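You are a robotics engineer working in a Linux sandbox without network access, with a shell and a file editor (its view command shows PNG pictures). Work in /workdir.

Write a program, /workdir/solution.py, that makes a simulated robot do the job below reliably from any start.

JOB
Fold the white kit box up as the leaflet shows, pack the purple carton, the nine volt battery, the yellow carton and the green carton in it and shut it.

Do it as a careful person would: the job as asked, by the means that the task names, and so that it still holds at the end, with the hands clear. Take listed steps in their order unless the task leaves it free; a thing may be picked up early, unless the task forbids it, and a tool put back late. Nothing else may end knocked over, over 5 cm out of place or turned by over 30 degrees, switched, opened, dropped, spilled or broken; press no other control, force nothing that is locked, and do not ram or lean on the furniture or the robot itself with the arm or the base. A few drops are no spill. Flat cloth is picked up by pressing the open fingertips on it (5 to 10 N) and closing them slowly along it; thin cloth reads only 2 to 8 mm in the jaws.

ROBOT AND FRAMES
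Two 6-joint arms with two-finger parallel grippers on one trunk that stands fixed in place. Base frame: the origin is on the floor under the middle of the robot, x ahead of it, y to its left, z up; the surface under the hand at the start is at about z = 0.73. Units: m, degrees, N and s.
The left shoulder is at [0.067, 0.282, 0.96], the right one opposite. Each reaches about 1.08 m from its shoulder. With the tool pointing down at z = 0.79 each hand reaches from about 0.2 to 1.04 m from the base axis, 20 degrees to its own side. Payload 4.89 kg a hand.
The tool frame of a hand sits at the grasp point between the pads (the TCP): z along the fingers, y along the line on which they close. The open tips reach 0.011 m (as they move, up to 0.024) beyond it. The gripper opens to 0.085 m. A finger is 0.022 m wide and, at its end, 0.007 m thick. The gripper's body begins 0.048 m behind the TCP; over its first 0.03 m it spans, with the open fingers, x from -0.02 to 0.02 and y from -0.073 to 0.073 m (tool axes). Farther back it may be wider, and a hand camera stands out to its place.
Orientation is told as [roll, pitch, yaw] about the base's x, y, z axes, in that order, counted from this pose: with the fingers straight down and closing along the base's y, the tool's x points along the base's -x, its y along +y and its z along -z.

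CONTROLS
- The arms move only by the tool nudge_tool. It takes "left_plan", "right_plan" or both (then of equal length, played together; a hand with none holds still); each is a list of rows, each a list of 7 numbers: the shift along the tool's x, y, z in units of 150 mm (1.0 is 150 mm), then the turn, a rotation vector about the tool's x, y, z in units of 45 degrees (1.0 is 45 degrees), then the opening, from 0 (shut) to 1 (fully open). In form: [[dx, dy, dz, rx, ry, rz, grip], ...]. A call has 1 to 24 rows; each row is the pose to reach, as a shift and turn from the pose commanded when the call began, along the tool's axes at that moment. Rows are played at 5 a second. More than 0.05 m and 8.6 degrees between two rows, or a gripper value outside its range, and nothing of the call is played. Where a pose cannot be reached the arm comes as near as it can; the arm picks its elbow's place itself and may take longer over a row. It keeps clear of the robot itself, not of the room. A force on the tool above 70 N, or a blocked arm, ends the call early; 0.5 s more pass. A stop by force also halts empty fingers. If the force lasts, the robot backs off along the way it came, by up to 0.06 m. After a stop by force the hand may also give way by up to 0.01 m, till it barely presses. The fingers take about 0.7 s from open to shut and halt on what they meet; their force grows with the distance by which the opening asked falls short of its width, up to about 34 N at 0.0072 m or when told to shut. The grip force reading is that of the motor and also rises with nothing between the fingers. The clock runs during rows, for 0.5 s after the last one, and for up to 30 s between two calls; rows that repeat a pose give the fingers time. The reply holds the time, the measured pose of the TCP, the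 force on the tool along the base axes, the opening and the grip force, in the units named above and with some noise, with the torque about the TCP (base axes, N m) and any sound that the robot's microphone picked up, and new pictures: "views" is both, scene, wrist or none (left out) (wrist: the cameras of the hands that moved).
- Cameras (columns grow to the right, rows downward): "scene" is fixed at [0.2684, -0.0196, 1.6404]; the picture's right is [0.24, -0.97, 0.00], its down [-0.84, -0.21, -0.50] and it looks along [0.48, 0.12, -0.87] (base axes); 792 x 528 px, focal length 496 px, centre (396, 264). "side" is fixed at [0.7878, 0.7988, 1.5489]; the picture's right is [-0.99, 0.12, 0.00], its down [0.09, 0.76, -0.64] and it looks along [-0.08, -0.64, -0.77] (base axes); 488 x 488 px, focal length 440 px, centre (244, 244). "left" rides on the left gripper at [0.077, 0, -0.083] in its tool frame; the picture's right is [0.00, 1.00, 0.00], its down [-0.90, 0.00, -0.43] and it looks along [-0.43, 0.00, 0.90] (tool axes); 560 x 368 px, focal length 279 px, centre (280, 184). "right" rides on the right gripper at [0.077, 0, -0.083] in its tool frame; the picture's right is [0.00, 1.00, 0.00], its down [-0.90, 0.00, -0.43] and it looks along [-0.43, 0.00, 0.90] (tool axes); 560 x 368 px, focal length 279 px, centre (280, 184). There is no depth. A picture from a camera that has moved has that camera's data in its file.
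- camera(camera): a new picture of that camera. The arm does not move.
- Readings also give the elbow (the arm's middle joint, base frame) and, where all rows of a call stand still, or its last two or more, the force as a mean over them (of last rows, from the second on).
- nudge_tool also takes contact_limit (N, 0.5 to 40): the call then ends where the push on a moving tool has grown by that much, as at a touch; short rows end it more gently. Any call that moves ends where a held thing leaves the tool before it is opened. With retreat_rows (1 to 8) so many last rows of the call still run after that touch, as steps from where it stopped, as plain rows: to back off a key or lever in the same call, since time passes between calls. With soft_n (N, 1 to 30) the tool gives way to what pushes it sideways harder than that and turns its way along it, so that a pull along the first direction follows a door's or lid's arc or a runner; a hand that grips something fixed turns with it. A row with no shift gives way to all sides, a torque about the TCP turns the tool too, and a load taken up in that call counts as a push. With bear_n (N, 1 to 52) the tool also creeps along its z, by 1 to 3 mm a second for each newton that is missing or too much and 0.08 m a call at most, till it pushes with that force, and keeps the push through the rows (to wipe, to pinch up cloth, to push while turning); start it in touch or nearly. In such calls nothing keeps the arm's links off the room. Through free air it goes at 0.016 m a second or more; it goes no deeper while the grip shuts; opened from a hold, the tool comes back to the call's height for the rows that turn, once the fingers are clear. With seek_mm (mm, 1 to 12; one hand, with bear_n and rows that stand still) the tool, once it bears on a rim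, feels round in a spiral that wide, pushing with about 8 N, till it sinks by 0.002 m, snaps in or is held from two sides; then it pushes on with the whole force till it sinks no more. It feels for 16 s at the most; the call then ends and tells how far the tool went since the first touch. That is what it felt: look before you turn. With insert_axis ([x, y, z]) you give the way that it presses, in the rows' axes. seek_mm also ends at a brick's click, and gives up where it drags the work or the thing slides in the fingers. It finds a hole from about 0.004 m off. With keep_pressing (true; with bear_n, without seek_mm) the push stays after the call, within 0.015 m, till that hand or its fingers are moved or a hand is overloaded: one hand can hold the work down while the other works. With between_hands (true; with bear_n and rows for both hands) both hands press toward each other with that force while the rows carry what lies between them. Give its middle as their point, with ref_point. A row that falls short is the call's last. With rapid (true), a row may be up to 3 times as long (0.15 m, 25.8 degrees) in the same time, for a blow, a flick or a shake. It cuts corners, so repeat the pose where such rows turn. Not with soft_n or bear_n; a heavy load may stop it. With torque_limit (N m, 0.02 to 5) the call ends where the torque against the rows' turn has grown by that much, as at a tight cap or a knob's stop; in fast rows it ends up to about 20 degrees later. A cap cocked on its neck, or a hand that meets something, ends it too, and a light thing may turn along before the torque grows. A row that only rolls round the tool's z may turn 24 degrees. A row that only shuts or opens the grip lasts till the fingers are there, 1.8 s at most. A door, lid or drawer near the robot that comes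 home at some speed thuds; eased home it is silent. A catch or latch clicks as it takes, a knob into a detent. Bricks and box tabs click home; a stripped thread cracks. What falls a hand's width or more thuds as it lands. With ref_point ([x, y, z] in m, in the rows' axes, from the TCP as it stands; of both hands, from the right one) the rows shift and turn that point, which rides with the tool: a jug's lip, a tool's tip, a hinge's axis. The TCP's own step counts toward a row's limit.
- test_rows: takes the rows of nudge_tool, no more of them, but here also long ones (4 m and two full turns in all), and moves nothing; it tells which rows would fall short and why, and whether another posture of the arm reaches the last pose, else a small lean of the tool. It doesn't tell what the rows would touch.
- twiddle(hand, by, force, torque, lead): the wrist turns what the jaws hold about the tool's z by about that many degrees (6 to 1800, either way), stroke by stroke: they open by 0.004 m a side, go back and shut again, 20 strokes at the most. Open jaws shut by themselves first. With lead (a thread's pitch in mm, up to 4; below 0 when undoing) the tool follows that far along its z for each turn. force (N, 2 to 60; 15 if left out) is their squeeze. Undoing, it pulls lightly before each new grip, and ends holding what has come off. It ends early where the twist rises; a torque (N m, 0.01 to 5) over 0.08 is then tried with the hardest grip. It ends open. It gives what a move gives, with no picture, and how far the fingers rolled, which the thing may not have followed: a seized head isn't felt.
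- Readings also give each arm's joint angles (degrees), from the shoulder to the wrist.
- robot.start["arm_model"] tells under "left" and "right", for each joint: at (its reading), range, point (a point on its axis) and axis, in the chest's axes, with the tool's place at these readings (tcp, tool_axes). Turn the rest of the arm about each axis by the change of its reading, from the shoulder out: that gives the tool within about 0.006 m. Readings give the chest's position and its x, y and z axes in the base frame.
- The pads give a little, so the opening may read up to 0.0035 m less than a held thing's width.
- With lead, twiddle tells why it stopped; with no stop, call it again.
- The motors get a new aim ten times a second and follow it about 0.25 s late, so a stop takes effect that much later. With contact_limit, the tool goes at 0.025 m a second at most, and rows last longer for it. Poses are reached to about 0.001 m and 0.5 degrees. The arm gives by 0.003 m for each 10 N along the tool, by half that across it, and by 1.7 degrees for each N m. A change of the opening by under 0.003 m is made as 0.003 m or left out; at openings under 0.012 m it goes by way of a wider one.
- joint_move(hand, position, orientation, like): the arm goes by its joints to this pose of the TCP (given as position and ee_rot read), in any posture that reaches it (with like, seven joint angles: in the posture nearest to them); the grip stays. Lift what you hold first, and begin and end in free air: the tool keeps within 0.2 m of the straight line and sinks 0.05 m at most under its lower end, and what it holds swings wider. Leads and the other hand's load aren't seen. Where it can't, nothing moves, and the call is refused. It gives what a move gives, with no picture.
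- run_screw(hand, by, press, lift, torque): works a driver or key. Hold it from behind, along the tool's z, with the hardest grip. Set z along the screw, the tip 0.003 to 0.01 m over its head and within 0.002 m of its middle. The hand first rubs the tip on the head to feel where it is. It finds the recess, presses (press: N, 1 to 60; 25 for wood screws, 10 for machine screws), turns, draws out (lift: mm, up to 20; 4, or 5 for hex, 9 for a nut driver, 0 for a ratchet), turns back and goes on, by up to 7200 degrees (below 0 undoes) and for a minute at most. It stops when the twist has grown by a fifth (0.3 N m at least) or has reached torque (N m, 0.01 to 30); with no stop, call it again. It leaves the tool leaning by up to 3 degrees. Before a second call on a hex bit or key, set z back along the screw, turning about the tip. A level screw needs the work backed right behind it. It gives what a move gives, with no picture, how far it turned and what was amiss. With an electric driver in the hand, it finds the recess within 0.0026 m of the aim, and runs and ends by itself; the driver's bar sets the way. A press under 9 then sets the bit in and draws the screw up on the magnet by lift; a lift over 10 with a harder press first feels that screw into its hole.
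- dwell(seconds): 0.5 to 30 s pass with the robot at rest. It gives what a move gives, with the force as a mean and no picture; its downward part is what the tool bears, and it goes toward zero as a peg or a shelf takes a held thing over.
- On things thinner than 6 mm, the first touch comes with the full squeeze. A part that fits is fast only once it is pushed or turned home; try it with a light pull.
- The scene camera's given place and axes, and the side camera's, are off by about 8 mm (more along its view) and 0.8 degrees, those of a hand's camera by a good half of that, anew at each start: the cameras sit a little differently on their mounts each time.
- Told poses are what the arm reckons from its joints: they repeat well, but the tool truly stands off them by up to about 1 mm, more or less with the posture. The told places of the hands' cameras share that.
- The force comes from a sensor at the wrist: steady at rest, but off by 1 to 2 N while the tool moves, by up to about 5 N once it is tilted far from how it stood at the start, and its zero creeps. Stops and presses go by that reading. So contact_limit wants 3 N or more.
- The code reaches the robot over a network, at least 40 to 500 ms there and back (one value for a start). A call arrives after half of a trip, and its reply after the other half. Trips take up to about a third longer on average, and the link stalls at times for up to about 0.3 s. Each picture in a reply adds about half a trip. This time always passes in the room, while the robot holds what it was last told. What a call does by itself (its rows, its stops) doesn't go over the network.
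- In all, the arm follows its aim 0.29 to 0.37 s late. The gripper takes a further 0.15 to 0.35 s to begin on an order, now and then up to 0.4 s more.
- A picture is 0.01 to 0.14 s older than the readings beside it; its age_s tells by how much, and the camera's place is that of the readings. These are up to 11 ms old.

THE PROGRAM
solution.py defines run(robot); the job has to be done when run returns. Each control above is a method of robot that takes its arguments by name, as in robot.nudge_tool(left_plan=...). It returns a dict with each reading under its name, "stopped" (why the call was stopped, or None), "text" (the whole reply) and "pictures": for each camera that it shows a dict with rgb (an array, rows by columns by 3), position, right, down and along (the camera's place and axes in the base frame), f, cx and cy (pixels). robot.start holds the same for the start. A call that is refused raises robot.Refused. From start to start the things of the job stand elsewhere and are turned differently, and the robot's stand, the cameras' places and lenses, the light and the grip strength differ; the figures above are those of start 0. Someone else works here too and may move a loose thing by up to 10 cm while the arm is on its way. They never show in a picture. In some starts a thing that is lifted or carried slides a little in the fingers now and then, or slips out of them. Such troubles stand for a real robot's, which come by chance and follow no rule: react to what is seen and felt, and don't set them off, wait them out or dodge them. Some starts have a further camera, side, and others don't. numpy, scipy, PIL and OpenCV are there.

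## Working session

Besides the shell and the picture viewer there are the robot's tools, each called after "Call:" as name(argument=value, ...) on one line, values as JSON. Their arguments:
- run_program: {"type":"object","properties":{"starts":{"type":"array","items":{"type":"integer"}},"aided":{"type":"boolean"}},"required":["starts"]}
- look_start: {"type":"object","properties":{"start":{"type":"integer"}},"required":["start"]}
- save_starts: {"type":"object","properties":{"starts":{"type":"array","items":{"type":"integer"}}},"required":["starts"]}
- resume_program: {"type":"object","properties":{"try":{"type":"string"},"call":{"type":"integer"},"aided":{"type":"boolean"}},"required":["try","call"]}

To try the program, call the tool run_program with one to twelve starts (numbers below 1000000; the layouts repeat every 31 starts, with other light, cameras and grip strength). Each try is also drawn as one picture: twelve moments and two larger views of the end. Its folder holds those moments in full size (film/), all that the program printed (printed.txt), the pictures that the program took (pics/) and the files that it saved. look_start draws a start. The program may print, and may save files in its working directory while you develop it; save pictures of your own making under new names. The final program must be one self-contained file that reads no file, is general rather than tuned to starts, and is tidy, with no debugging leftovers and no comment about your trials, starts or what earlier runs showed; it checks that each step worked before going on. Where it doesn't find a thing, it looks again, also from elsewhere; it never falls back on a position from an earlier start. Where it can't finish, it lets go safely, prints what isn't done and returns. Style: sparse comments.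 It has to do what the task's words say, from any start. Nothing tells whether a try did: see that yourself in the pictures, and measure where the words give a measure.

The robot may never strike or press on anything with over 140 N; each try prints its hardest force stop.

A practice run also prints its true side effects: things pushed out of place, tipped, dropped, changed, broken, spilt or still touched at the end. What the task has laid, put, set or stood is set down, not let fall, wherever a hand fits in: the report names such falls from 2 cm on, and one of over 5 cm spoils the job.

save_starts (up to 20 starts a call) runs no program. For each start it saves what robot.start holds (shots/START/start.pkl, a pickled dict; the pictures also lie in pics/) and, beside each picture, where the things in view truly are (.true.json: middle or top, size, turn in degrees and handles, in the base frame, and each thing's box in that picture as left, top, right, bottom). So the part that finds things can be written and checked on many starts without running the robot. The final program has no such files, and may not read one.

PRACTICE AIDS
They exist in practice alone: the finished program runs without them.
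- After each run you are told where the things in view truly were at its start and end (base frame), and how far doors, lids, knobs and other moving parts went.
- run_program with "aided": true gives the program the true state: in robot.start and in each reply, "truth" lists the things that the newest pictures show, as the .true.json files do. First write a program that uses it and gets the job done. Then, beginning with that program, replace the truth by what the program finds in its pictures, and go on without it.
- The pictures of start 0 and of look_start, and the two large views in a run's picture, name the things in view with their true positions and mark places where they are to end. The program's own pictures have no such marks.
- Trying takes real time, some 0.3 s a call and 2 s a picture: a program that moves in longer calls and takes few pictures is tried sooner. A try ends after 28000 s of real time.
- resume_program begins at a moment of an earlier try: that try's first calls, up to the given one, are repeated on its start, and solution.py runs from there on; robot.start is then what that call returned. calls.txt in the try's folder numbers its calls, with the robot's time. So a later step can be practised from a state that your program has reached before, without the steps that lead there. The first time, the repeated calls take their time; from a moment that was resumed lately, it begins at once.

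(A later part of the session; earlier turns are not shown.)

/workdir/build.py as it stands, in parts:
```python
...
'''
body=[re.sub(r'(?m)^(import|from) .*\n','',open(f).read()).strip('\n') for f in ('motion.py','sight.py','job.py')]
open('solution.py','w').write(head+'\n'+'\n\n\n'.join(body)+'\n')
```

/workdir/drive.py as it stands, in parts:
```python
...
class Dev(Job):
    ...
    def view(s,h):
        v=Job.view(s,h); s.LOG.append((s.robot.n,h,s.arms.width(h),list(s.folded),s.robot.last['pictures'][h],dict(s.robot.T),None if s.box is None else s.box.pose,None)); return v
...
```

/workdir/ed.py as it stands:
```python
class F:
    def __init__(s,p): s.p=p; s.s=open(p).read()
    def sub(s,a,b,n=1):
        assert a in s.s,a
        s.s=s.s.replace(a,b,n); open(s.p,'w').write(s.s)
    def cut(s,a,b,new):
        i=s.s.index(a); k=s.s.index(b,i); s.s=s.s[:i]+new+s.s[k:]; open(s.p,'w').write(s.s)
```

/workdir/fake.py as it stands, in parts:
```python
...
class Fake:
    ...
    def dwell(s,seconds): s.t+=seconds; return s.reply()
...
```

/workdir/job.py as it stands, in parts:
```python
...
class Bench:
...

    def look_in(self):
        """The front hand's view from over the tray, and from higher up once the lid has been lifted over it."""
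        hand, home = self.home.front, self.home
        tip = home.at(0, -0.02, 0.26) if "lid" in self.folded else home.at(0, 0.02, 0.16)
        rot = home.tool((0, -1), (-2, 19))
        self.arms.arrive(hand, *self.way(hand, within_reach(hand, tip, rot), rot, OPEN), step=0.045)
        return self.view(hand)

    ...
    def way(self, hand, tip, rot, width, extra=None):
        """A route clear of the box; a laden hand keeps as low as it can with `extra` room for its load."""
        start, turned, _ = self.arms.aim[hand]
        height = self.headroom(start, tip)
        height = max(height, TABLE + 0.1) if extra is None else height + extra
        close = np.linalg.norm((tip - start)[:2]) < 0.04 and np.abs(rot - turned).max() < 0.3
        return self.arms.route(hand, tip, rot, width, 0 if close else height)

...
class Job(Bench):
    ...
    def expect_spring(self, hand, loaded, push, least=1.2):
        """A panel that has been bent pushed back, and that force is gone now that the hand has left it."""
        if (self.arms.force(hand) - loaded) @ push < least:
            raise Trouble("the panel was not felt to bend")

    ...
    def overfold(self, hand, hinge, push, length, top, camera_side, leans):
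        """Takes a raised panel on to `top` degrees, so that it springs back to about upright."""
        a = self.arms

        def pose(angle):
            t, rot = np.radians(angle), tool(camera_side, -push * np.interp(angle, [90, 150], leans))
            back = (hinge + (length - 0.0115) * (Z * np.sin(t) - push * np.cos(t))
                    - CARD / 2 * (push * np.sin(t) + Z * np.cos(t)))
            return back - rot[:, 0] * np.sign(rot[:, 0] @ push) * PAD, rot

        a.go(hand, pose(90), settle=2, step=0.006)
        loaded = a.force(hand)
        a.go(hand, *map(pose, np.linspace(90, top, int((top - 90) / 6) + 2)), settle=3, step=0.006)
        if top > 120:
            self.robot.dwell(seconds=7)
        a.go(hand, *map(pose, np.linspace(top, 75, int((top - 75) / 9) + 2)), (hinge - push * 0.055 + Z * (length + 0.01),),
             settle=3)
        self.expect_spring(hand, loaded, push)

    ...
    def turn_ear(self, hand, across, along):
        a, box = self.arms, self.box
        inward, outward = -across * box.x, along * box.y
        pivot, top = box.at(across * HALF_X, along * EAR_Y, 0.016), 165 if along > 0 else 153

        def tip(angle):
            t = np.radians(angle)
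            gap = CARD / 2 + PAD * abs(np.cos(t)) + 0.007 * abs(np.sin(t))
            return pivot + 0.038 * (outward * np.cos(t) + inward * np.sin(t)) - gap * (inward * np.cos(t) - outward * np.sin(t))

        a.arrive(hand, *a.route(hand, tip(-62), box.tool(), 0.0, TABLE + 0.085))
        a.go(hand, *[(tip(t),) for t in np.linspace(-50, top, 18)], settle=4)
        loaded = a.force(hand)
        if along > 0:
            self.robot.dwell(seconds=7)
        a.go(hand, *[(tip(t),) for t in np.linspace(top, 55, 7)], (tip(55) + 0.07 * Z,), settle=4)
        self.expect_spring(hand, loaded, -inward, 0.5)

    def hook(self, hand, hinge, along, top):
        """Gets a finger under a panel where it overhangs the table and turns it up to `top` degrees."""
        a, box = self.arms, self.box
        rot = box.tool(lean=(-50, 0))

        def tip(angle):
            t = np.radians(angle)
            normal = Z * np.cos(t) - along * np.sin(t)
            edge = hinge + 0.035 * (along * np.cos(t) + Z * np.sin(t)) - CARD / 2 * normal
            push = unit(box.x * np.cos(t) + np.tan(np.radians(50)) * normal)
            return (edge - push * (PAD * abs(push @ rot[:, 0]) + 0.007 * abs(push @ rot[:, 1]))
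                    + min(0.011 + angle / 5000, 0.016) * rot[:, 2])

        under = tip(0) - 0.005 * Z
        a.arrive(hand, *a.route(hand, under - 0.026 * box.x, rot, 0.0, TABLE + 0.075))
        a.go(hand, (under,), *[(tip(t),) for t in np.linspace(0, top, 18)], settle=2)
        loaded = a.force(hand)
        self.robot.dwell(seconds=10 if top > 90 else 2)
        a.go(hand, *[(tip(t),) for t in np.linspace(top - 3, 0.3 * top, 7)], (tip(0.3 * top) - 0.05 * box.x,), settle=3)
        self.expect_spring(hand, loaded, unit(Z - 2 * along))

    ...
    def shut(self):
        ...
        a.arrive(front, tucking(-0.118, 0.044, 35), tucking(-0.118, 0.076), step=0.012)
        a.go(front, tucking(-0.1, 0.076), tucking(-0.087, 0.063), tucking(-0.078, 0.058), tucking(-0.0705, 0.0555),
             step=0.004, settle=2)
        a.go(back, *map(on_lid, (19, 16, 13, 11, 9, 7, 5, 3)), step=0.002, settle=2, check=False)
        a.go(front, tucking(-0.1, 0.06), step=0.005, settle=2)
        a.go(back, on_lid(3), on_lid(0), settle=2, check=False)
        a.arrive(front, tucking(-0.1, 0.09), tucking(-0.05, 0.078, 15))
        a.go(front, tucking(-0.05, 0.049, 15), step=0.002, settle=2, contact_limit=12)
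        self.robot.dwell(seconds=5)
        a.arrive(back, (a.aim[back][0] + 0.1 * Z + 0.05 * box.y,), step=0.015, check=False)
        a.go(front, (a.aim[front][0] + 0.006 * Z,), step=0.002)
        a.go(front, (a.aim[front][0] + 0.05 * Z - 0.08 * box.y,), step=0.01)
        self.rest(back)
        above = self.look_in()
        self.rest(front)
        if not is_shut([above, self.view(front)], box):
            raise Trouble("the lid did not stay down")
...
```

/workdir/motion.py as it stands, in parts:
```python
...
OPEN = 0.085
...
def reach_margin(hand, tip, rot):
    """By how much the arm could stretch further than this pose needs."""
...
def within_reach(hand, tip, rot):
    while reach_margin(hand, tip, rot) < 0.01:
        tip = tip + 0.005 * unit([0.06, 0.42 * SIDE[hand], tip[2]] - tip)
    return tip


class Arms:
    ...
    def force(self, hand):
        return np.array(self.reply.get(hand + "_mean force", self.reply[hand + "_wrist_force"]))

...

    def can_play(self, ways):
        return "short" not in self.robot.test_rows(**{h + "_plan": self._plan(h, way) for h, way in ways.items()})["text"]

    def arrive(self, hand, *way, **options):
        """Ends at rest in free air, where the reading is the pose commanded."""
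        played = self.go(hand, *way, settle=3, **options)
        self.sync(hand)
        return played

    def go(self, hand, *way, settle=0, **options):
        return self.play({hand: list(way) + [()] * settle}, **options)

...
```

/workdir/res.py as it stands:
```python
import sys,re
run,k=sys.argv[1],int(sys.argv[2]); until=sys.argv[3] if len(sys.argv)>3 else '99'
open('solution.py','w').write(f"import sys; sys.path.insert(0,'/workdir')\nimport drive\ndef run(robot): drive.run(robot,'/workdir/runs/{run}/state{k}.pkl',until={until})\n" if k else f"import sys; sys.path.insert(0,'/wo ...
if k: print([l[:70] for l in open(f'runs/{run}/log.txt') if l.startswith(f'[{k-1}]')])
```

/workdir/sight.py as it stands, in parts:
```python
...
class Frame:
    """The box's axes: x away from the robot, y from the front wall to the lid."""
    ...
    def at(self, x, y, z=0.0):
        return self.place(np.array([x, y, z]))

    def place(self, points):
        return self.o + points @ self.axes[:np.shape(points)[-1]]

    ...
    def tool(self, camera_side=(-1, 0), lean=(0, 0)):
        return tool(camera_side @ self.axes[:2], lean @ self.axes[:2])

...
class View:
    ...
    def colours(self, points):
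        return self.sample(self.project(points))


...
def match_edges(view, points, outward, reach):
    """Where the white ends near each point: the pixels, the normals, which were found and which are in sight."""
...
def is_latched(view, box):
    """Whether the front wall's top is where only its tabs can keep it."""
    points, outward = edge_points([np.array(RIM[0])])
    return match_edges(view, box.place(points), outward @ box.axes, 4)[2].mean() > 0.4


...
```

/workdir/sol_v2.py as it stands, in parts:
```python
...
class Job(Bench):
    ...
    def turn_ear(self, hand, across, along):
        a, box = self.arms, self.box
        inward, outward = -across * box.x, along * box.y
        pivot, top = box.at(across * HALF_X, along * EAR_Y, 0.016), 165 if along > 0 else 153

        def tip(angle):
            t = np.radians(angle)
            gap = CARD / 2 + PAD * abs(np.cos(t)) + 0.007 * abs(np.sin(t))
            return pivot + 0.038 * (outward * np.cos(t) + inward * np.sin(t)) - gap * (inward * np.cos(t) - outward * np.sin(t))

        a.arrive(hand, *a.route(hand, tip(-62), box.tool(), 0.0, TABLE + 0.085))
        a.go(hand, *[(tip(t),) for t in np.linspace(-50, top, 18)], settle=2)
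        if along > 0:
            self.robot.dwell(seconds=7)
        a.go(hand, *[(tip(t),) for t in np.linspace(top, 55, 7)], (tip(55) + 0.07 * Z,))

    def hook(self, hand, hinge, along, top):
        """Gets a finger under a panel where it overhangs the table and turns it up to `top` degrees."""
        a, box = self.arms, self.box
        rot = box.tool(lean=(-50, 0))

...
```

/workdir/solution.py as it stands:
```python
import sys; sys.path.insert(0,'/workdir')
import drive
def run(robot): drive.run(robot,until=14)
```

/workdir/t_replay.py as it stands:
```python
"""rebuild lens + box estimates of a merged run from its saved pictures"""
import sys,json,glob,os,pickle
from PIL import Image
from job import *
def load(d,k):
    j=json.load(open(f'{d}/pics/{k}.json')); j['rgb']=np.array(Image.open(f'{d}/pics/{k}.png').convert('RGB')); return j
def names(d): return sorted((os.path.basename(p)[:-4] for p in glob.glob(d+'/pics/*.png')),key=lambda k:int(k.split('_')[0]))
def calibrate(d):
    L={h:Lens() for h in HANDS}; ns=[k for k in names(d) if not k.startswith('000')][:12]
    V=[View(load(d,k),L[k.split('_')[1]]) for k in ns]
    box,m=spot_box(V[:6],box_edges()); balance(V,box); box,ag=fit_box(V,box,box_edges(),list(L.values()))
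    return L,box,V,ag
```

```bash
cd /workdir; for d in runs/068*; do echo $d; grep -h "spring" $d/log.txt | awk '{printf "%s%s ", $2,$3}'; echo; grep -h "latched\|pinched\|Trying\|click" $d/log.txt | cut -c1-150; done; sed -n '/^\[7\]/,$p' runs/068_start31/log.txt | grep -v "^    " | head -30 | cut -c1-170; grep -h spring runs/068_start34/log.txt
```

```text
runs/068_start1216
4.3/1.2 4.4/1.2 0.8/0.5 1.0/0.5 1.2/0.5 1.1/0.5 5.9/1.2 4.0/1.2 3.6/1.2 5.1/1.2 3.3/1.2 14.9/1.2 
  pinched 0.0112 fw=91 iw=123 LF=90 RF=90 wt=52
  bear 25 [ 57.7 -81.   51. ] [-2.   3.5 26.1] iw=85 Ls=90 wt=95 224: click, click
  latched 0.85 seen 1.00
runs/068_start31
4.2/1.2 5.0/1.2 0.8/0.5 0.6/0.5 0.8/0.5 0.6/0.5 5.0/1.2 3.4/1.2 
  pinched 0.0095 fw=91 iw=123 LF=90 RF=90 Rs=87 wt=55
  bear 25 [ 55.7 -78.5  50.6] [ 0.4  5.3 25.7] iw=85 Ls=90 Rs=90 wt=95 275: click, click
  latched 0.00 seen 0.00
Trying to fold the inner wall: the inner wall did not latch.
  pinched 0.0095 iw=88
  latched 0.00 seen 0.00
Trying to fold the inner wall: the inner wall did not latch.
  pinched 0.0095 iw=88
  latched 0.00 seen 0.00
Trying to fold the inner wall: the inner wall did not latch.
runs/068_start34
4.1/1.2 3.7/1.2 0.6/0.5 0.5/0.5 1.6/0.5 1.0/0.5 6.9/1.2 4.4/1.2 4.1/1.2 4.8/1.2 3.4/1.2 12.4/1.2 
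  pinched 0.0109 fw=91 iw=123 LF=90 RF=90 wt=52
  bear 25 [ 57.  -81.7  50.2] [-0.1 -3.6 25.8] bw=-2 iw=85 Rs=90 wt=95 184: click, click
  latched 1.00 seen 1.00
runs/068_start51
4.2/1.2 4.4/1.2 0.4/0.5 0.9/0.5 0.7/0.5 0.5/0.5 4.8/1.2 5.0/1.2 3.8/1.2 4.9/1.2 3.2/1.2 11.1/1.2 
  pinched 0.0092 fw=91 iw=122 LF=90 RF=90 Rs=88 wt=56
  bear 25 [ 57. -81.  50.] [-1.2 -3.2 26.5] iw=85 Rs=90 wt=95 259: click, click
  latched 0.97 seen 1.00
[7] fold the front wall ok call 255 t447 F38 
  #258 loc2 ag0.97 err[ 0.  -0.5] -0.1 off[ 4.1 -2.4] -0.1 
  #262 loc1 ag0.11 err[-46.8  -9. ] 12.9 off[47.7 16.3] 12.9 
  pinched 0.0095 fw=91 iw=123 LF=90 RF=90 Rs=87 wt=55
  bear 40 [ 55.3 -78.9  53.8] [-4.3  6.8 31. ] iw=119 Ls=88 wt=61
  bear 25 [ 55.7 -78.5  50.6] [ 0.4  5.3 25.7] iw=85 Ls=90 Rs=90 wt=95 275: click, click
  #288 loc3 ag0.96 err[ 1.2 -0.1] 0.3 off[ 4.4 -4.2] -0.7 
  tow
  #299 loc3 ag0.97 err[ 1.1 -0. ] 0.0 off[-0.5  0.6] 0.0 wt=93
  latched 0.00 seen 0.00
Trying to fold the inner wall: the inner wall did not latch.
  #305 loc2 ag0.97 err[ 0.6 -0.1] 0.1 off[0.  0.7] 0.1 
  #309 loc1 ag0.13 err[-63.3  24.6] -8.7 off[ 59.4 -33.2] -8.7 
  pinched 0.0095 iw=88
  bear 40 [ 55.7 -79.3  51.5] [-5.   6.7 30. ] 
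  bear 52 [ 55.8 -79.2  51.2] [-6.3 11.9 51. ] iw=86
  bear 25 [ 56.1 -79.4  51.5] [-4.4  5.8 27.5] wt=95
  #338 loc3 ag0.96 err[ 1.3 -0.6] 0.1 off[0.  1.9] 0.1 
  latched 0.00 seen 0.00
Trying to fold the inner wall: the inner wall did not latch.
  #344 loc2 ag0.97 err[ 0.6 -0.7] 0.3 off[0.7 2. ] 0.3 
  #348 loc1 ag0.10 err[3.3 5.5] -0.2 off[-2.1 -4.2] -0.2 wt=93
  pinched 0.0095 iw=88
  bear 40 [ 54.8 -79.   50.8] [-5.   6.7 29.8] 
  bear 52 [ 54.9 -79.1  50.4] [-6.2 11.8 51. ] 
  bear 25 [ 55.2 -79.5  50.4] [-2.9  5.  27.4] iw=86 wt=95
  #377 loc3 ag0.96 err[ 0.8 -0.1] 0.1 off[0.5 1.4] 0.1 
  latched 0.00 seen 0.00
Trying to fold the inner wall: the inner wall did not latch.
[8] fold the inner wall FAILED call 380 t718 F55 
  spring 4.1 /1.2 [-4.1  1.7 -0.8]
  spring 3.7 /1.2 [ 3.7 -0.3 -0.4]
  spring 0.6 /0.5 [ 0.7 -0.6  0. ]
  spring 0.5 /0.5 [-0.4 -0.3 -0.7]
  spring 1.6 /0.5 [ 1.6  0.1 -0.3]
  spring 1.0 /0.5 [-1.   0.4  0.1]
  spring 6.9 /1.2 [ 8.5 -4.8  5.4]
  spring 4.4 /1.2 [ 1.7 -3.6  2.7]
  spring 4.1 /1.2 [-4.   0.7 -0.6]
  spring 4.8 /1.2 [ 4.8 -0.6 -1.6]
  spring 3.4 /1.2 [-0.6  3.4 -0.7]
  spring 12.4 /1.2 [10.3 10.8  6. ]
```

```bash
cd /workdir && python - <<'E'
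from ed import F
f=F('motion.py')
f.sub('''    def can_play(''','''    def wait(self, seconds):
        self.reply = self.robot.dwell(seconds=seconds)

    def can_play(''')
f=F('sight.py')
f.sub('''    return match_edges(view, box.place(points), outward @ box.axes, 4)[2].mean() > 0.4''','''    _, _, found, in_sight = match_edges(view, box.place(points), outward @ box.axes, 4)
    return found.sum() >= 0.4 * in_sight.sum()''')
f=F('job.py')
f.cut('''    def look_in(self):''','''        self.arms.arrive(hand, *self.way(hand, within_reach(hand, tip, rot), rot, OPEN), step=0.045)''','''    def look_in(self):
        """A view from over the tray, and from higher up once the lid has been lifted over it."""
        home = self.home
        tip = home.at(0, -0.02, 0.26) if "lid" in self.folded else home.at(0, 0.02, 0.16)
        rot = home.tool((0, -1), (-2, 19))
        hand = home.front if "back" in self.folded or reach_margin(home.front, tip, rot) > -0.03 else home.back
''')
f.sub('''np.linspace(-50, top, 18)], settle=4)
        loaded = a.force(hand)
        if along > 0:
            self.robot.dwell(seconds=7)
        a.go(hand, *[(tip(t),) for t in np.linspace(top, 55, 7)], (tip(55) + 0.07 * Z,), settle=4)
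        self.expect_spring(hand, loaded, -inward, 0.5)
''','''np.linspace(-50, top, 18)], settle=2)
        a.wait(1)
        loaded = a.force(hand)
        if along > 0:
            a.wait(6)
        a.go(hand, *[(tip(t),) for t in np.linspace(top, 55, 7)], (tip(55) + 0.07 * Z,), settle=2)
        a.wait(1)
        self.expect_spring(hand, loaded, -inward, 0.3)
''')
f.sub("self.robot.dwell(seconds=7)","a.wait(7)")
f.sub("self.robot.dwell(seconds=10 if top > 90 else 2)","a.wait(10 if top > 90 else 2)")
f.sub("self.robot.dwell(seconds=5)","a.wait(5)")
E
grep -n "dwell" job.py motion.py; python - <<'E'
from job import *
for pose in [(0.673,0.177,45),(0.546,0.05,45),(0.75,0.058,-90),(0.75,0.138,-90),(0.698,-0.06,90),(0.65,0.008,90),(0.65,0.08,-90)]:
    h=Frame(pose); tip=h.at(0,0.02,0.16); rot=h.tool((0,-1),(-2,19)); print(pose,h.front,[round(reach_margin(k,tip,rot),3) for k in (h.front,h.back)])
E
python res.py x 0 11
```

```text
motion.py:145:        self.reply = self.robot.dwell(seconds=seconds)
(0.673, 0.177, 45) right [np.float64(-0.068), np.float64(0.193)]
(0.546, 0.05, 45) right [np.float64(0.107), np.float64(0.269)]
(0.75, 0.058, -90) left [np.float64(0.075), np.float64(0.131)]
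(0.75, 0.138, -90) left [np.float64(0.117), np.float64(0.09)]
(0.698, -0.06, 90) right [np.float64(0.117), np.float64(0.174)]
(0.65, 0.008, 90) right [np.float64(0.109), np.float64(0.247)]
(0.65, 0.08, -90) left [np.float64(0.166), np.float64(0.204)]
```

Call:
run_program(starts=[31,74,106], aided=true)

```text
start 31: the program ran to its end; ended at 662 s after 353 calls; force stops 0; side effects: none; picture: runs/069_start31/film.png
truly, at the start (base frame, m): white kit box middle [0.7, 0.089, 0.731], turned -20.0 degrees; purple carton middle [1.065, 0.3, 0.738], turned -26.0 degrees; white kit box inside top [0.7, 0.09, 0.733], turned -20.0 degrees; nine volt battery middle [0.978, 0.432, 0.739], turned 94.0 degrees; yellow carton middle [0.737, -0.233, 0.74], turned -55.0 degrees; green carton middle [0.497, -0.038, 0.739], turned 97.0 degrees; white kit box inner wall middle [0.645, -0.062, 0.731], turned to -0.0 degrees (shut 90.0, open 0.0); white kit box wall top middle [0.654, -0.036, 0.731], turned to -0.0 degrees (shut 90.0, open 0.0); white kit box left front ear middle [0.559, 0.025, 0.731], turned to -0.0 degrees (shut 90.0, open 0.0); white kit box front wall middle [0.664, -0.011, 0.731], turned to -0.0 degrees (shut 90.0, open 0.0); white kit box left lid wing middle [0.677, 0.32, 0.731], turned to 0.0 degrees (shut 90.0, open 0.0); white kit box left back ear middle [0.632, 0.225, 0.731], turned to 0.0 degrees (shut 90.0, open 0.0); white kit box right front ear middle [0.767, -0.05, 0.731], turned to -0.0 degrees (shut 90.0, open 0.0); white kit box left side middle [0.596, 0.127, 0.731], turned to 0.0 degrees (shut 90.0, open 0.0); white kit box lid middle [0.77, 0.283, 0.731], turned to -0.0 degrees (shut 90.0, open 0.0); white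 kit box lid flap middle [0.803, 0.373, 0.731], turned to 0.0 degrees (shut 90.0, open 0.0)
truly, at the end (base frame, m): white kit box middle [0.547, 0.05, 0.732], turned -45.0 degrees; purple carton middle [1.065, 0.3, 0.738], turned -26.0 degrees; white kit box inside top [0.548, 0.052, 0.733], turned -45.0 degrees; nine volt battery middle [0.978, 0.432, 0.739], turned 94.0 degrees; yellow carton middle [0.737, -0.233, 0.74], turned -55.0 degrees; green carton middle [0.617, -0.163, 0.739], turned 100.0 degrees; white kit box lid middle [0.694, 0.196, 0.731], turned to 0.0 degrees (shut 90.0, open 0.0); white kit box left lid wing middle [0.625, 0.269, 0.731], turned to -0.4 degrees (shut 90.0, open 0.0); white kit box lid flap middle [0.762, 0.263, 0.732], turned to 0.1 degrees (shut 90.0, open 0.0); white kit box right lid wing middle [0.752, 0.142, 0.75], turned to 98.6 degrees (shut 90.0, open 0.0); white kit box back wall middle [0.622, 0.125, 0.732], turned to -0.0 degrees (shut 90.0, open 0.0); white kit box left back ear middle [0.558, 0.145, 0.756], turned to 97.3 degrees (shut 90.0, open 0.0); white kit box right back ear middle [0.642, 0.061, 0.756], turned to 96.6 degrees (shut 90.0, open 0.0); white kit box wall top middle [0.491, -0.005, 0.779], turned to 93.3 degrees (shut 90.0, open 0.0); white kit box left front ear middle [0.451, 0.036, 0.756], turned to 89.6 degrees (shut 90.0, open 0.0); white kit box left side middle [0.486, 0.112, 0.756], turned to 89.8 degrees (shut 90.0, open 0.0)
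truly, parts that move: white kit box inner wall turns from 90 (shut) to 0 (open) degrees: -0 at the start, -0 to 128.4 on the way, 85.8 at the end; white kit box wall top turns from 90 (shut) to 0 (open) degrees: -0 at the start, -0 to 95.1 on the way, 93.3 at the end; white kit box left front ear turns from 90 (shut) to 0 (open) degrees: -0 at the start, -69.6 to 150.8 on the way, 89.6 at the end; white kit box front wall turns from 90 (shut) to 0 (open) degrees: -0 at the start, -0.7 to 90.6 on the way, 89.4 at the end; white kit box left lid wing turns from 90 (shut) to 0 (open) degrees: 0 at the start, -0.4 to 0 on the way, -0.4 at the end; white kit box left back ear turns from 90 (shut) to 0 (open) degrees: 0 at the start, -69.5 to 163.6 on the way, 97.3 at the end; white kit box right front ear turns from 90 (shut) to 0 (open) degrees: -0 at the start, -68.7 to 151.5 on the way, 89.6 at the end; white kit box left side turns from 90 (shut) to 0 (open) degrees: 0 at the start, 0 to 158 on the way, 89.8 at the end
ended at step 10 True

start 74: the program ran to its end; ended at 608 s after 237 calls; force stops 0; side effects: none; picture: runs/069_start74/film.png
truly, at the start (base frame, m): white kit box middle [0.707, -0.146, 0.731], turned -1.0 degrees; purple carton middle [0.747, 0.307, 0.738], turned 92.0 degrees; white kit box inside top [0.707, -0.144, 0.733], turned -1.0 degrees; nine volt battery middle [0.856, 0.183, 0.739], turned 153.0 degrees; yellow carton middle [0.865, -0.356, 0.74], turned -74.0 degrees; green carton middle [0.696, -0.397, 0.739], turned -124.0 degrees; white kit box left front ear middle [0.594, -0.251, 0.731], turned to -0.0 degrees (shut 90.0, open 0.0); white kit box inner wall middle [0.703, -0.306, 0.731],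 turned to 0.0 degrees (shut 90.0, open 0.0); white kit box wall top middle [0.704, -0.279, 0.731], turned to -0.0 degrees (shut 90.0, open 0.0); white kit box front wall middle [0.704, -0.252, 0.731], turned to -0.0 degrees (shut 90.0, open 0.0); white kit box left side middle [0.596, -0.143, 0.731], turned to -0.0 degrees (shut 90.0, open 0.0); white kit box left lid wing middle [0.612, 0.066, 0.731], turned to 0.0 degrees (shut 90.0, open 0.0); white kit box lid flap middle [0.714, 0.156, 0.731], turned to 0.0 degrees (shut 90.0, open 0.0); white kit box right front ear middle [0.815, -0.256, 0.731], turned to -0.0 degrees (shut 90.0, open 0.0); white kit box lid middle [0.712, 0.06, 0.731], turned to 0.0 degrees (shut 90.0, open 0.0); white kit box left back ear middle [0.599, -0.038, 0.731], turned to 0.0 degrees (shut 90.0, open 0.0)
truly, at the end (base frame, m): white kit box middle [0.647, -0.069, 0.732], turned 0.0 degrees; purple carton middle [0.747, 0.307, 0.738], turned 92.0 degrees; white kit box inside top [0.647, -0.067, 0.733], turned 0.0 degrees; nine volt battery middle [0.856, 0.183, 0.739], turned 153.0 degrees; yellow carton middle [0.865, -0.356, 0.74], turned -74.0 degrees; green carton middle [0.696, -0.397, 0.739], turned -124.0 degrees; white kit box lid middle [0.646, 0.137, 0.731], turned to 0.0 degrees (shut 90.0, open 0.0); white kit box left lid wing middle [0.545, 0.14, 0.731], turned to -0.0 degrees (shut 90.0, open 0.0); white kit box lid flap middle [0.645, 0.233, 0.732], turned to 0.1 degrees (shut 90.0, open 0.0); white kit box right lid wing middle [0.725, 0.141, 0.75], turned to 99.0 degrees (shut 90.0, open 0.0); white kit box back wall middle [0.646, 0.037, 0.732], turned to -0.1 degrees (shut 90.0, open 0.0); white kit box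 left back ear middle [0.587, 0.006, 0.756], turned to 96.8 degrees (shut 90.0, open 0.0); white kit box right back ear middle [0.706, 0.007, 0.756], turned to 96.8 degrees (shut 90.0, open 0.0); white kit box left side middle [0.56, -0.069, 0.756], turned to 89.8 degrees (shut 90.0, open 0.0); white kit box right side middle [0.734, -0.068, 0.756], turned to 89.8 degrees (shut 90.0, open 0.0); white kit box wall top middle [0.647, -0.147, 0.779], turned to 93.3 degrees (shut 90.0, open 0.0)
truly, parts that move: white kit box left front ear turns from 90 (shut) to 0 (open) degrees: -0 at the start, -69.2 to 151.2 on the way, 89.6 at the end; white kit box inner wall turns from 90 (shut) to 0 (open) degrees: 0 at the start, 0 to 130 on the way, 85.8 at the end; white kit box wall top turns from 90 (shut) to 0 (open) degrees: -0 at the start, -0 to 95.2 on the way, 93.3 at the end; white kit box front wall turns from 90 (shut) to 0 (open) degrees: -0 at the start, -1.3 to 90.6 on the way, 89.4 at the end; white kit box left side turns from 90 (shut) to 0 (open) degrees: -0 at the start, -0 to 157.9 on the way, 89.8 at the end; white kit box left lid wing turns from 90 (shut) to 0 (open) degrees: 0 at the start, 0 to 0 on the way, -0 at the end; white kit box lid flap turns from 90 (shut) to 0 (open) degrees: 0 at the start, 0 to 0.1 on the way, 0.1 at the end; white kit box right front ear turns from 90 (shut) to 0 (open) degrees: -0 at the start, -71.2 to 152.1 on the way, 89.6 at the end
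ended at step 10 True

start 106: the program ran to its end; ended at 621 s after 271 calls; force stops 0; side effects: none; picture: runs/069_start106/film.png
truly, at the start (base frame, m): white kit box middle [0.761, -0.006, 0.731], turned -31.0 degrees; purple carton middle [0.857, 0.376, 0.738], turned -141.0 degrees; white kit box inside top [0.762, -0.004, 0.733], turned -31.0 degrees; nine volt battery middle [0.718, 0.317, 0.739], turned 83.0 degrees; yellow carton middle [0.714, -0.307, 0.74], turned 34.0 degrees; green carton middle [0.857, -0.254, 0.739], turned 98.0 degrees; white kit box inner wall middle [0.679, -0.144, 0.731], turned to 0.0 degrees (shut 90.0, open 0.0); white kit box wall top middle [0.693, -0.12, 0.731], turned to -0.0 degrees (shut 90.0, open 0.0); white kit box right front ear middle [0.801, -0.154, 0.731], turned to -0.0 degrees (shut 90.0, open 0.0); white kit box front wall middle [0.707, -0.097, 0.731], turned to -0.0 degrees (shut 90.0, open 0.0); white kit box left back ear middle [0.719, 0.141, 0.731], turned to 0.0 degrees (shut 90.0, open 0.0); white kit box left side middle [0.665, 0.051, 0.731], turned to 0.0 degrees (shut 90.0, open 0.0); white kit box left front ear middle [0.611, -0.042, 0.731], turned to -0.0 degrees (shut 90.0, open 0.0); white kit box left lid wing middle [0.781, 0.226, 0.731], turned to 0.0 degrees (shut 90.0, open 0.0); white kit box right side middle [0.856, -0.062, 0.731], turned to 0.0 degrees (shut 90.0, open 0.0); white kit box back wall middle [0.814, 0.085, 0.731], turned to -0.0 degrees (shut 90.0, open 0.0)
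truly, at the end (base frame, m): white kit box middle [0.651, -0.04, 0.732], turned 0.0 degrees; purple carton middle [0.857, 0.376, 0.738], turned -141.0 degrees; white kit box inside top [0.651, -0.038, 0.733], turned 0.0 degrees; nine volt battery middle [0.717, 0.367, 0.739], turned 80.0 degrees; yellow carton middle [0.714, -0.307, 0.74], turned 34.0 degrees; green carton middle [0.857, -0.254, 0.739], turned 98.0 degrees; white kit box left lid wing middle [0.55, 0.169, 0.731], turned to -0.0 degrees (shut 90.0, open 0.0); white kit box lid middle [0.65, 0.166, 0.731], turned to 0.0 degrees (shut 90.0, open 0.0); white kit box lid flap middle [0.65, 0.262, 0.732], turned to 0.1 degrees (shut 90.0, open 0.0); white kit box right lid wing middle [0.729, 0.169, 0.75], turned to 100.2 degrees (shut 90.0, open 0.0); white kit box back wall middle [0.651, 0.066, 0.732], turned to -0.0 degrees (shut 90.0, open 0.0); white kit box left back ear middle [0.591, 0.035, 0.756], turned to 97.2 degrees (shut 90.0, open 0.0); white kit box right back ear middle [0.71, 0.035, 0.756], turned to 96.1 degrees (shut 90.0, open 0.0); white kit box left side middle [0.564, -0.04, 0.756], turned to 89.8 degrees (shut 90.0, open 0.0); white kit box right side middle [0.737, -0.04, 0.756], turned to 89.8 degrees (shut 90.0, open 0.0); white kit box wall top middle [0.651, -0.119, 0.779], turned to 93.3 degrees (shut 90.0, open 0.0)
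truly, parts that move: white kit box inner wall turns from 90 (shut) to 0 (open) degrees: 0 at the start, 0 to 128.7 on the way, 85.9 at the end; white kit box wall top turns from 90 (shut) to 0 (open) degrees: -0 at the start, -0 to 95.2 on the way, 93.3 at the end; white kit box right front ear turns from 90 (shut) to 0 (open) degrees: -0 at the start, -70.3 to 151.5 on the way, 89.6 at the end; white kit box front wall turns from 90 (shut) to 0 (open) degrees: -0 at the start, -1.2 to 90.6 on the way, 89.4 at the end; white kit box left back ear turns from 90 (shut) to 0 (open) degrees: 0 at the start, -68.9 to 163.6 on the way, 97.2 at the end; white kit box left side turns from 90 (shut) to 0 (open) degrees: 0 at the start, 0 to 157.8 on the way, 89.8 at the end; white kit box left front ear turns from 90 (shut) to 0 (open) degrees: -0 at the start, -69 to 154 on the way, 89.6 at the end; white kit box left lid wing turns from 90 (shut) to 0 (open) degrees: 0 at the start, 0 to 0 on the way, -0 at the end
ended at step 10 True
```

```bash
cd /workdir; for d in runs/069*; do echo $d; grep -h "spring" $d/log.txt | awk '{printf "%s%s ", $2,$3}'; echo; grep -h "latched\|pinched\|Trying\|click\|short" $d/log.txt | cut -c1-150; done; grep -h "spring.*/0.3" runs/069*/log.txt
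```

```text
runs/069_start106
3.9/1.2 4.0/1.2 0.3/0.3 0.8/0.3 1.0/0.3 0.5/0.3 5.3/1.2 3.8/1.2 3.5/1.2 
  pinched 0.0115 fw=91 iw=124 LF=90 RF=90 wt=49
  bear 25 [ 58.1 -81.2  50.6] [-2.   2.4 26.3] iw=85 Ls=90 Rs=90 wt=95 214: click, click
  latched 1.00 seen 1.00
runs/069_start31
4.1/1.2 4.3/1.2 1.0/0.3 1.0/0.3 1.0/0.3 0.6/0.3 4.6/1.2 4.1/1.2 4.0/1.2 
  no [0.56, 0.06] near side left row 5 (row 5: the arm would meet the robot's body; short by 0.
  no [0.57, 0.07] near side left row 5 (row 5: the arm would meet the robot's body; short by 0.
  no [0.57, 0.08] near side left row 5 (row 5: the arm would meet the robot's body; short by 0.
  no [0.58, 0.08] inner crease left row 4, 5, 6 (row 4: the arm would meet the robot's body; short
  no [0.59, 0.09] inner crease left row 4, 5, 6 (row 4: the arm would meet the robot's body; short
  no [0.6, 0.1] inner crease left row 4, 5, 6 (row 4: the arm would meet the robot's body; short
  no [0.6, 0.11] inner crease left row 4, 5, 6 (row 4: the arm would meet the robot's body; short
  no [0.61, 0.11] inner crease left row 4, 5, 6 (row 4: the arm would meet the robot's body; short
  no [0.62, 0.12] inner crease left row 4, 5, 6 (row 4: the arm would meet the robot's body; short
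  no [0.62, 0.13] inner crease left row 4, 5 (row 4: the arm would meet the robot's body; short by
  no [0.63, 0.13] inner crease left row 4, 5 (row 4: the arm would meet the robot's body; short by
  no [0.64, 0.14] inner crease left row 5 (row 5: the arm would meet the robot's body; short by 0.
  no [0.64, 0.15] inner crease left row 5 (row 5: the arm would meet the robot's body; short by 0.
  no [0.65, 0.16] inner crease left row 5 (row 5: the arm would meet the robot's body; short by 0.
  no [0.66, 0.16] inner crease left row 5 (row 5: the arm would meet the robot's body; short by 0.
  no [0.67, 0.17] inner crease left row 5 (row 5: the arm would meet the robot's body; short by 0.
  no [0.67, 0.18] inner crease left row 5 (row 5: the arm would meet the robot's body; short by 0.
  pinched 0.0092 fw=91 iw=122 LF=90 RF=90 wt=57
  bear 25 [ 55.9 -77.9  50.1] [-0.7  5.8 26.1] iw=85 Ls=90 wt=95 291: click, click
  latched 0.97 seen 1.00
runs/069_start74
4.4/1.2 4.9/1.2 1.1/0.3 0.7/0.3 0.8/0.3 0.4/0.3 6.6/1.2 3.9/1.2 4.3/1.2 
  pinched 0.0108 fw=91 iw=123 LF=90 RF=90 wt=53
  bear 25 [ 56.8 -81.5  50.3] [-2.6  3.1 26.6] iw=85 Ls=90 wt=95 182: click, click
  latched 0.97 seen 1.00
  spring 0.3 /0.3 [ 0.3 -0.2  0.7]
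  spring 0.8 /0.3 [-0.8  0.9 -0.3]
  spring 1.0 /0.3 [ 1.  -0.9 -0.1]
  spring 0.5 /0.3 [-0.5 -0.1 -0.7]
  spring 1.0 /0.3 [ 0.9 -0.5 -0.4]
  spring 1.0 /0.3 [-0.5  0.9 -0.9]
  spring 1.0 /0.3 [ 0.5 -0.8 -0.7]
  spring 0.6 /0.3 [-0.5  0.4  0.4]
  spring 1.1 /0.3 [ 1.1  0.5 -0.2]
  spring 0.7 /0.3 [-0.7  0.6 -0.3]
  spring 0.8 /0.3 [ 0.8  0.  -0.6]
  spring 0.4 /0.3 [-0.4 -0.5 -0.4]
```

```bash
cd /workdir && cat > t_ear.py <<'E'
import glob,pickle,sys
from t_replay import *
def ear(view,box,across,along):
    best=[]
    for t in np.radians(np.arange(72,110,2)):
        top=box.place(np.array([(across*(HALF_X-d*np.sin(t)),along*(EAR_Y+d*np.cos(t)),WALL) for d in np.linspace(0.01,0.034,9)]))
        cols=[view.colours(top+k*box.y) for k in (0,-0.005,0.005)]
        w=[c[...,2]-0.6*c[...,0] for c,_ in cols]
        best.append(np.median(1-w[0]/np.maximum(np.maximum(w[1],w[2]),0.05)))
    return max(best),cols[0][1].all()
R={}
for p in sorted(glob.glob('runs/0[56]*/views.pkl')):
    if int(p[5:8])<54: continue
    L,LOG=pickle.load(open(p,'rb'))
    for n in (2,3,4):
        k=[i for i,e in enumerate(LOG) if len(e[3])==n]
        if len(k)<2: continue
        vs={LOG[i][1]:View(LOG[i][4],L[LOG[i][1]],LOG[i][2]) for i in k[:2]}
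        box=Frame(LOG[k[0]][6])
        for along,h in (-1,box.front),(1,box.back):
            for across in 1,-1:
                R.setdefault((along,across,n>2+(along>0)),[]).append(ear(vs[h],box,across,along))
for k,v in sorted(R.items()):
    v=np.array(v); print(k,len(v),np.percentile(v[:,0],[0,5,50,95,100]).round(2),v[:,1].mean())
E
python t_ear.py
```

```text
(-1, -1, False) 36 [0.01 0.01 0.02 0.03 0.04] 1.0
(-1, -1, True) 72 [0.4  0.43 0.59 0.71 0.74] 1.0
(-1, 1, False) 36 [0.02 0.02 0.03 0.05 0.06] 1.0
(-1, 1, True) 72 [0.3  0.36 0.47 0.55 0.58] 1.0
(1, -1, False) 72 [0.01 0.01 0.01 0.02 0.03] 0.5
(1, -1, True) 36 [0.12 0.15 0.21 0.35 0.5 ] 0.5
(1, 1, False) 72 [0.01 0.01 0.02 0.04 0.05] 1.0
(1, 1, True) 36 [0.1  0.12 0.22 0.32 0.35] 1.0
```

```bash
cd /workdir && cat > t_ear.py <<'E'
import glob,pickle,sys
from t_replay import *
def ear(view,box,across,along):
    t,d,side=np.meshgrid(np.radians(np.arange(72,110,4)),np.linspace(0.01,0.034,9),np.linspace(-0.005,0.005,5),indexing='ij')
    colour,seen=view.colours(box.place(np.stack([across*(HALF_X-d*np.sin(t)),along*(EAR_Y+d*np.cos(t))+side,WALL+0*t],axis=-1)))
    white=np.maximum(colour[...,2]-0.6*colour[...,0],0.03)
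    return np.median(seen.all(axis=2)*(1-white.min(axis=2)/white.max(axis=2)),axis=1).max()
R={}
for p in sorted(glob.glob('runs/0[56]*/views.pkl')):
    if int(p[5:8])<54: continue
    L,LOG=pickle.load(open(p,'rb'))
    for n in (2,3,4):
        k=[i for i,e in enumerate(LOG) if len(e[3])==n]
        if len(k)<2: continue
        vs={LOG[i][1]:View(LOG[i][4],L[LOG[i][1]],LOG[i][2]) for i in k[:2]}
        box=Frame(LOG[k[0]][6])
        for along in -1,1:
            for across in 1,-1:
                v=[ear(vs[h],box,across,along) for h in (box.front,box.back)]
                R.setdefault((along,across,n>2+(along>0)),[]).append(v+[max(v)])
for k,v in sorted(R.items()):
    v=np.array(v); print(k,len(v),*np.percentile(v,[0,50,100],axis=0).T.round(2))
E
python t_ear.py
```

```text
(-1, -1, False) 36 [0.02 0.03 0.06] [0.   0.   0.84] [0.02 0.03 0.84]
(-1, -1, True) 72 [0.4  0.62 0.75] [0.   0.   0.82] [0.4  0.62 0.82]
(-1, 1, False) 36 [0.04 0.07 0.11] [0. 0. 0.] [0.04 0.07 0.11]
(-1, 1, True) 72 [0.37 0.5  0.61] [0.33 0.7  0.87] [0.45 0.7  0.87]
(1, -1, False) 72 [0.01 0.02 0.04] [0.   0.02 0.05] [0.01 0.02 0.05]
(1, -1, True) 36 [0.32 0.59 0.67] [0.09 0.26 0.6 ] [0.47 0.6  0.67]
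(1, 1, False) 72 [0.05 0.27 0.54] [0.02 0.03 0.08] [0.05 0.27 0.54]
(1, 1, True) 36 [0.33 0.61 0.7 ] [0.14 0.3  0.4 ] [0.33 0.61 0.7 ]
```

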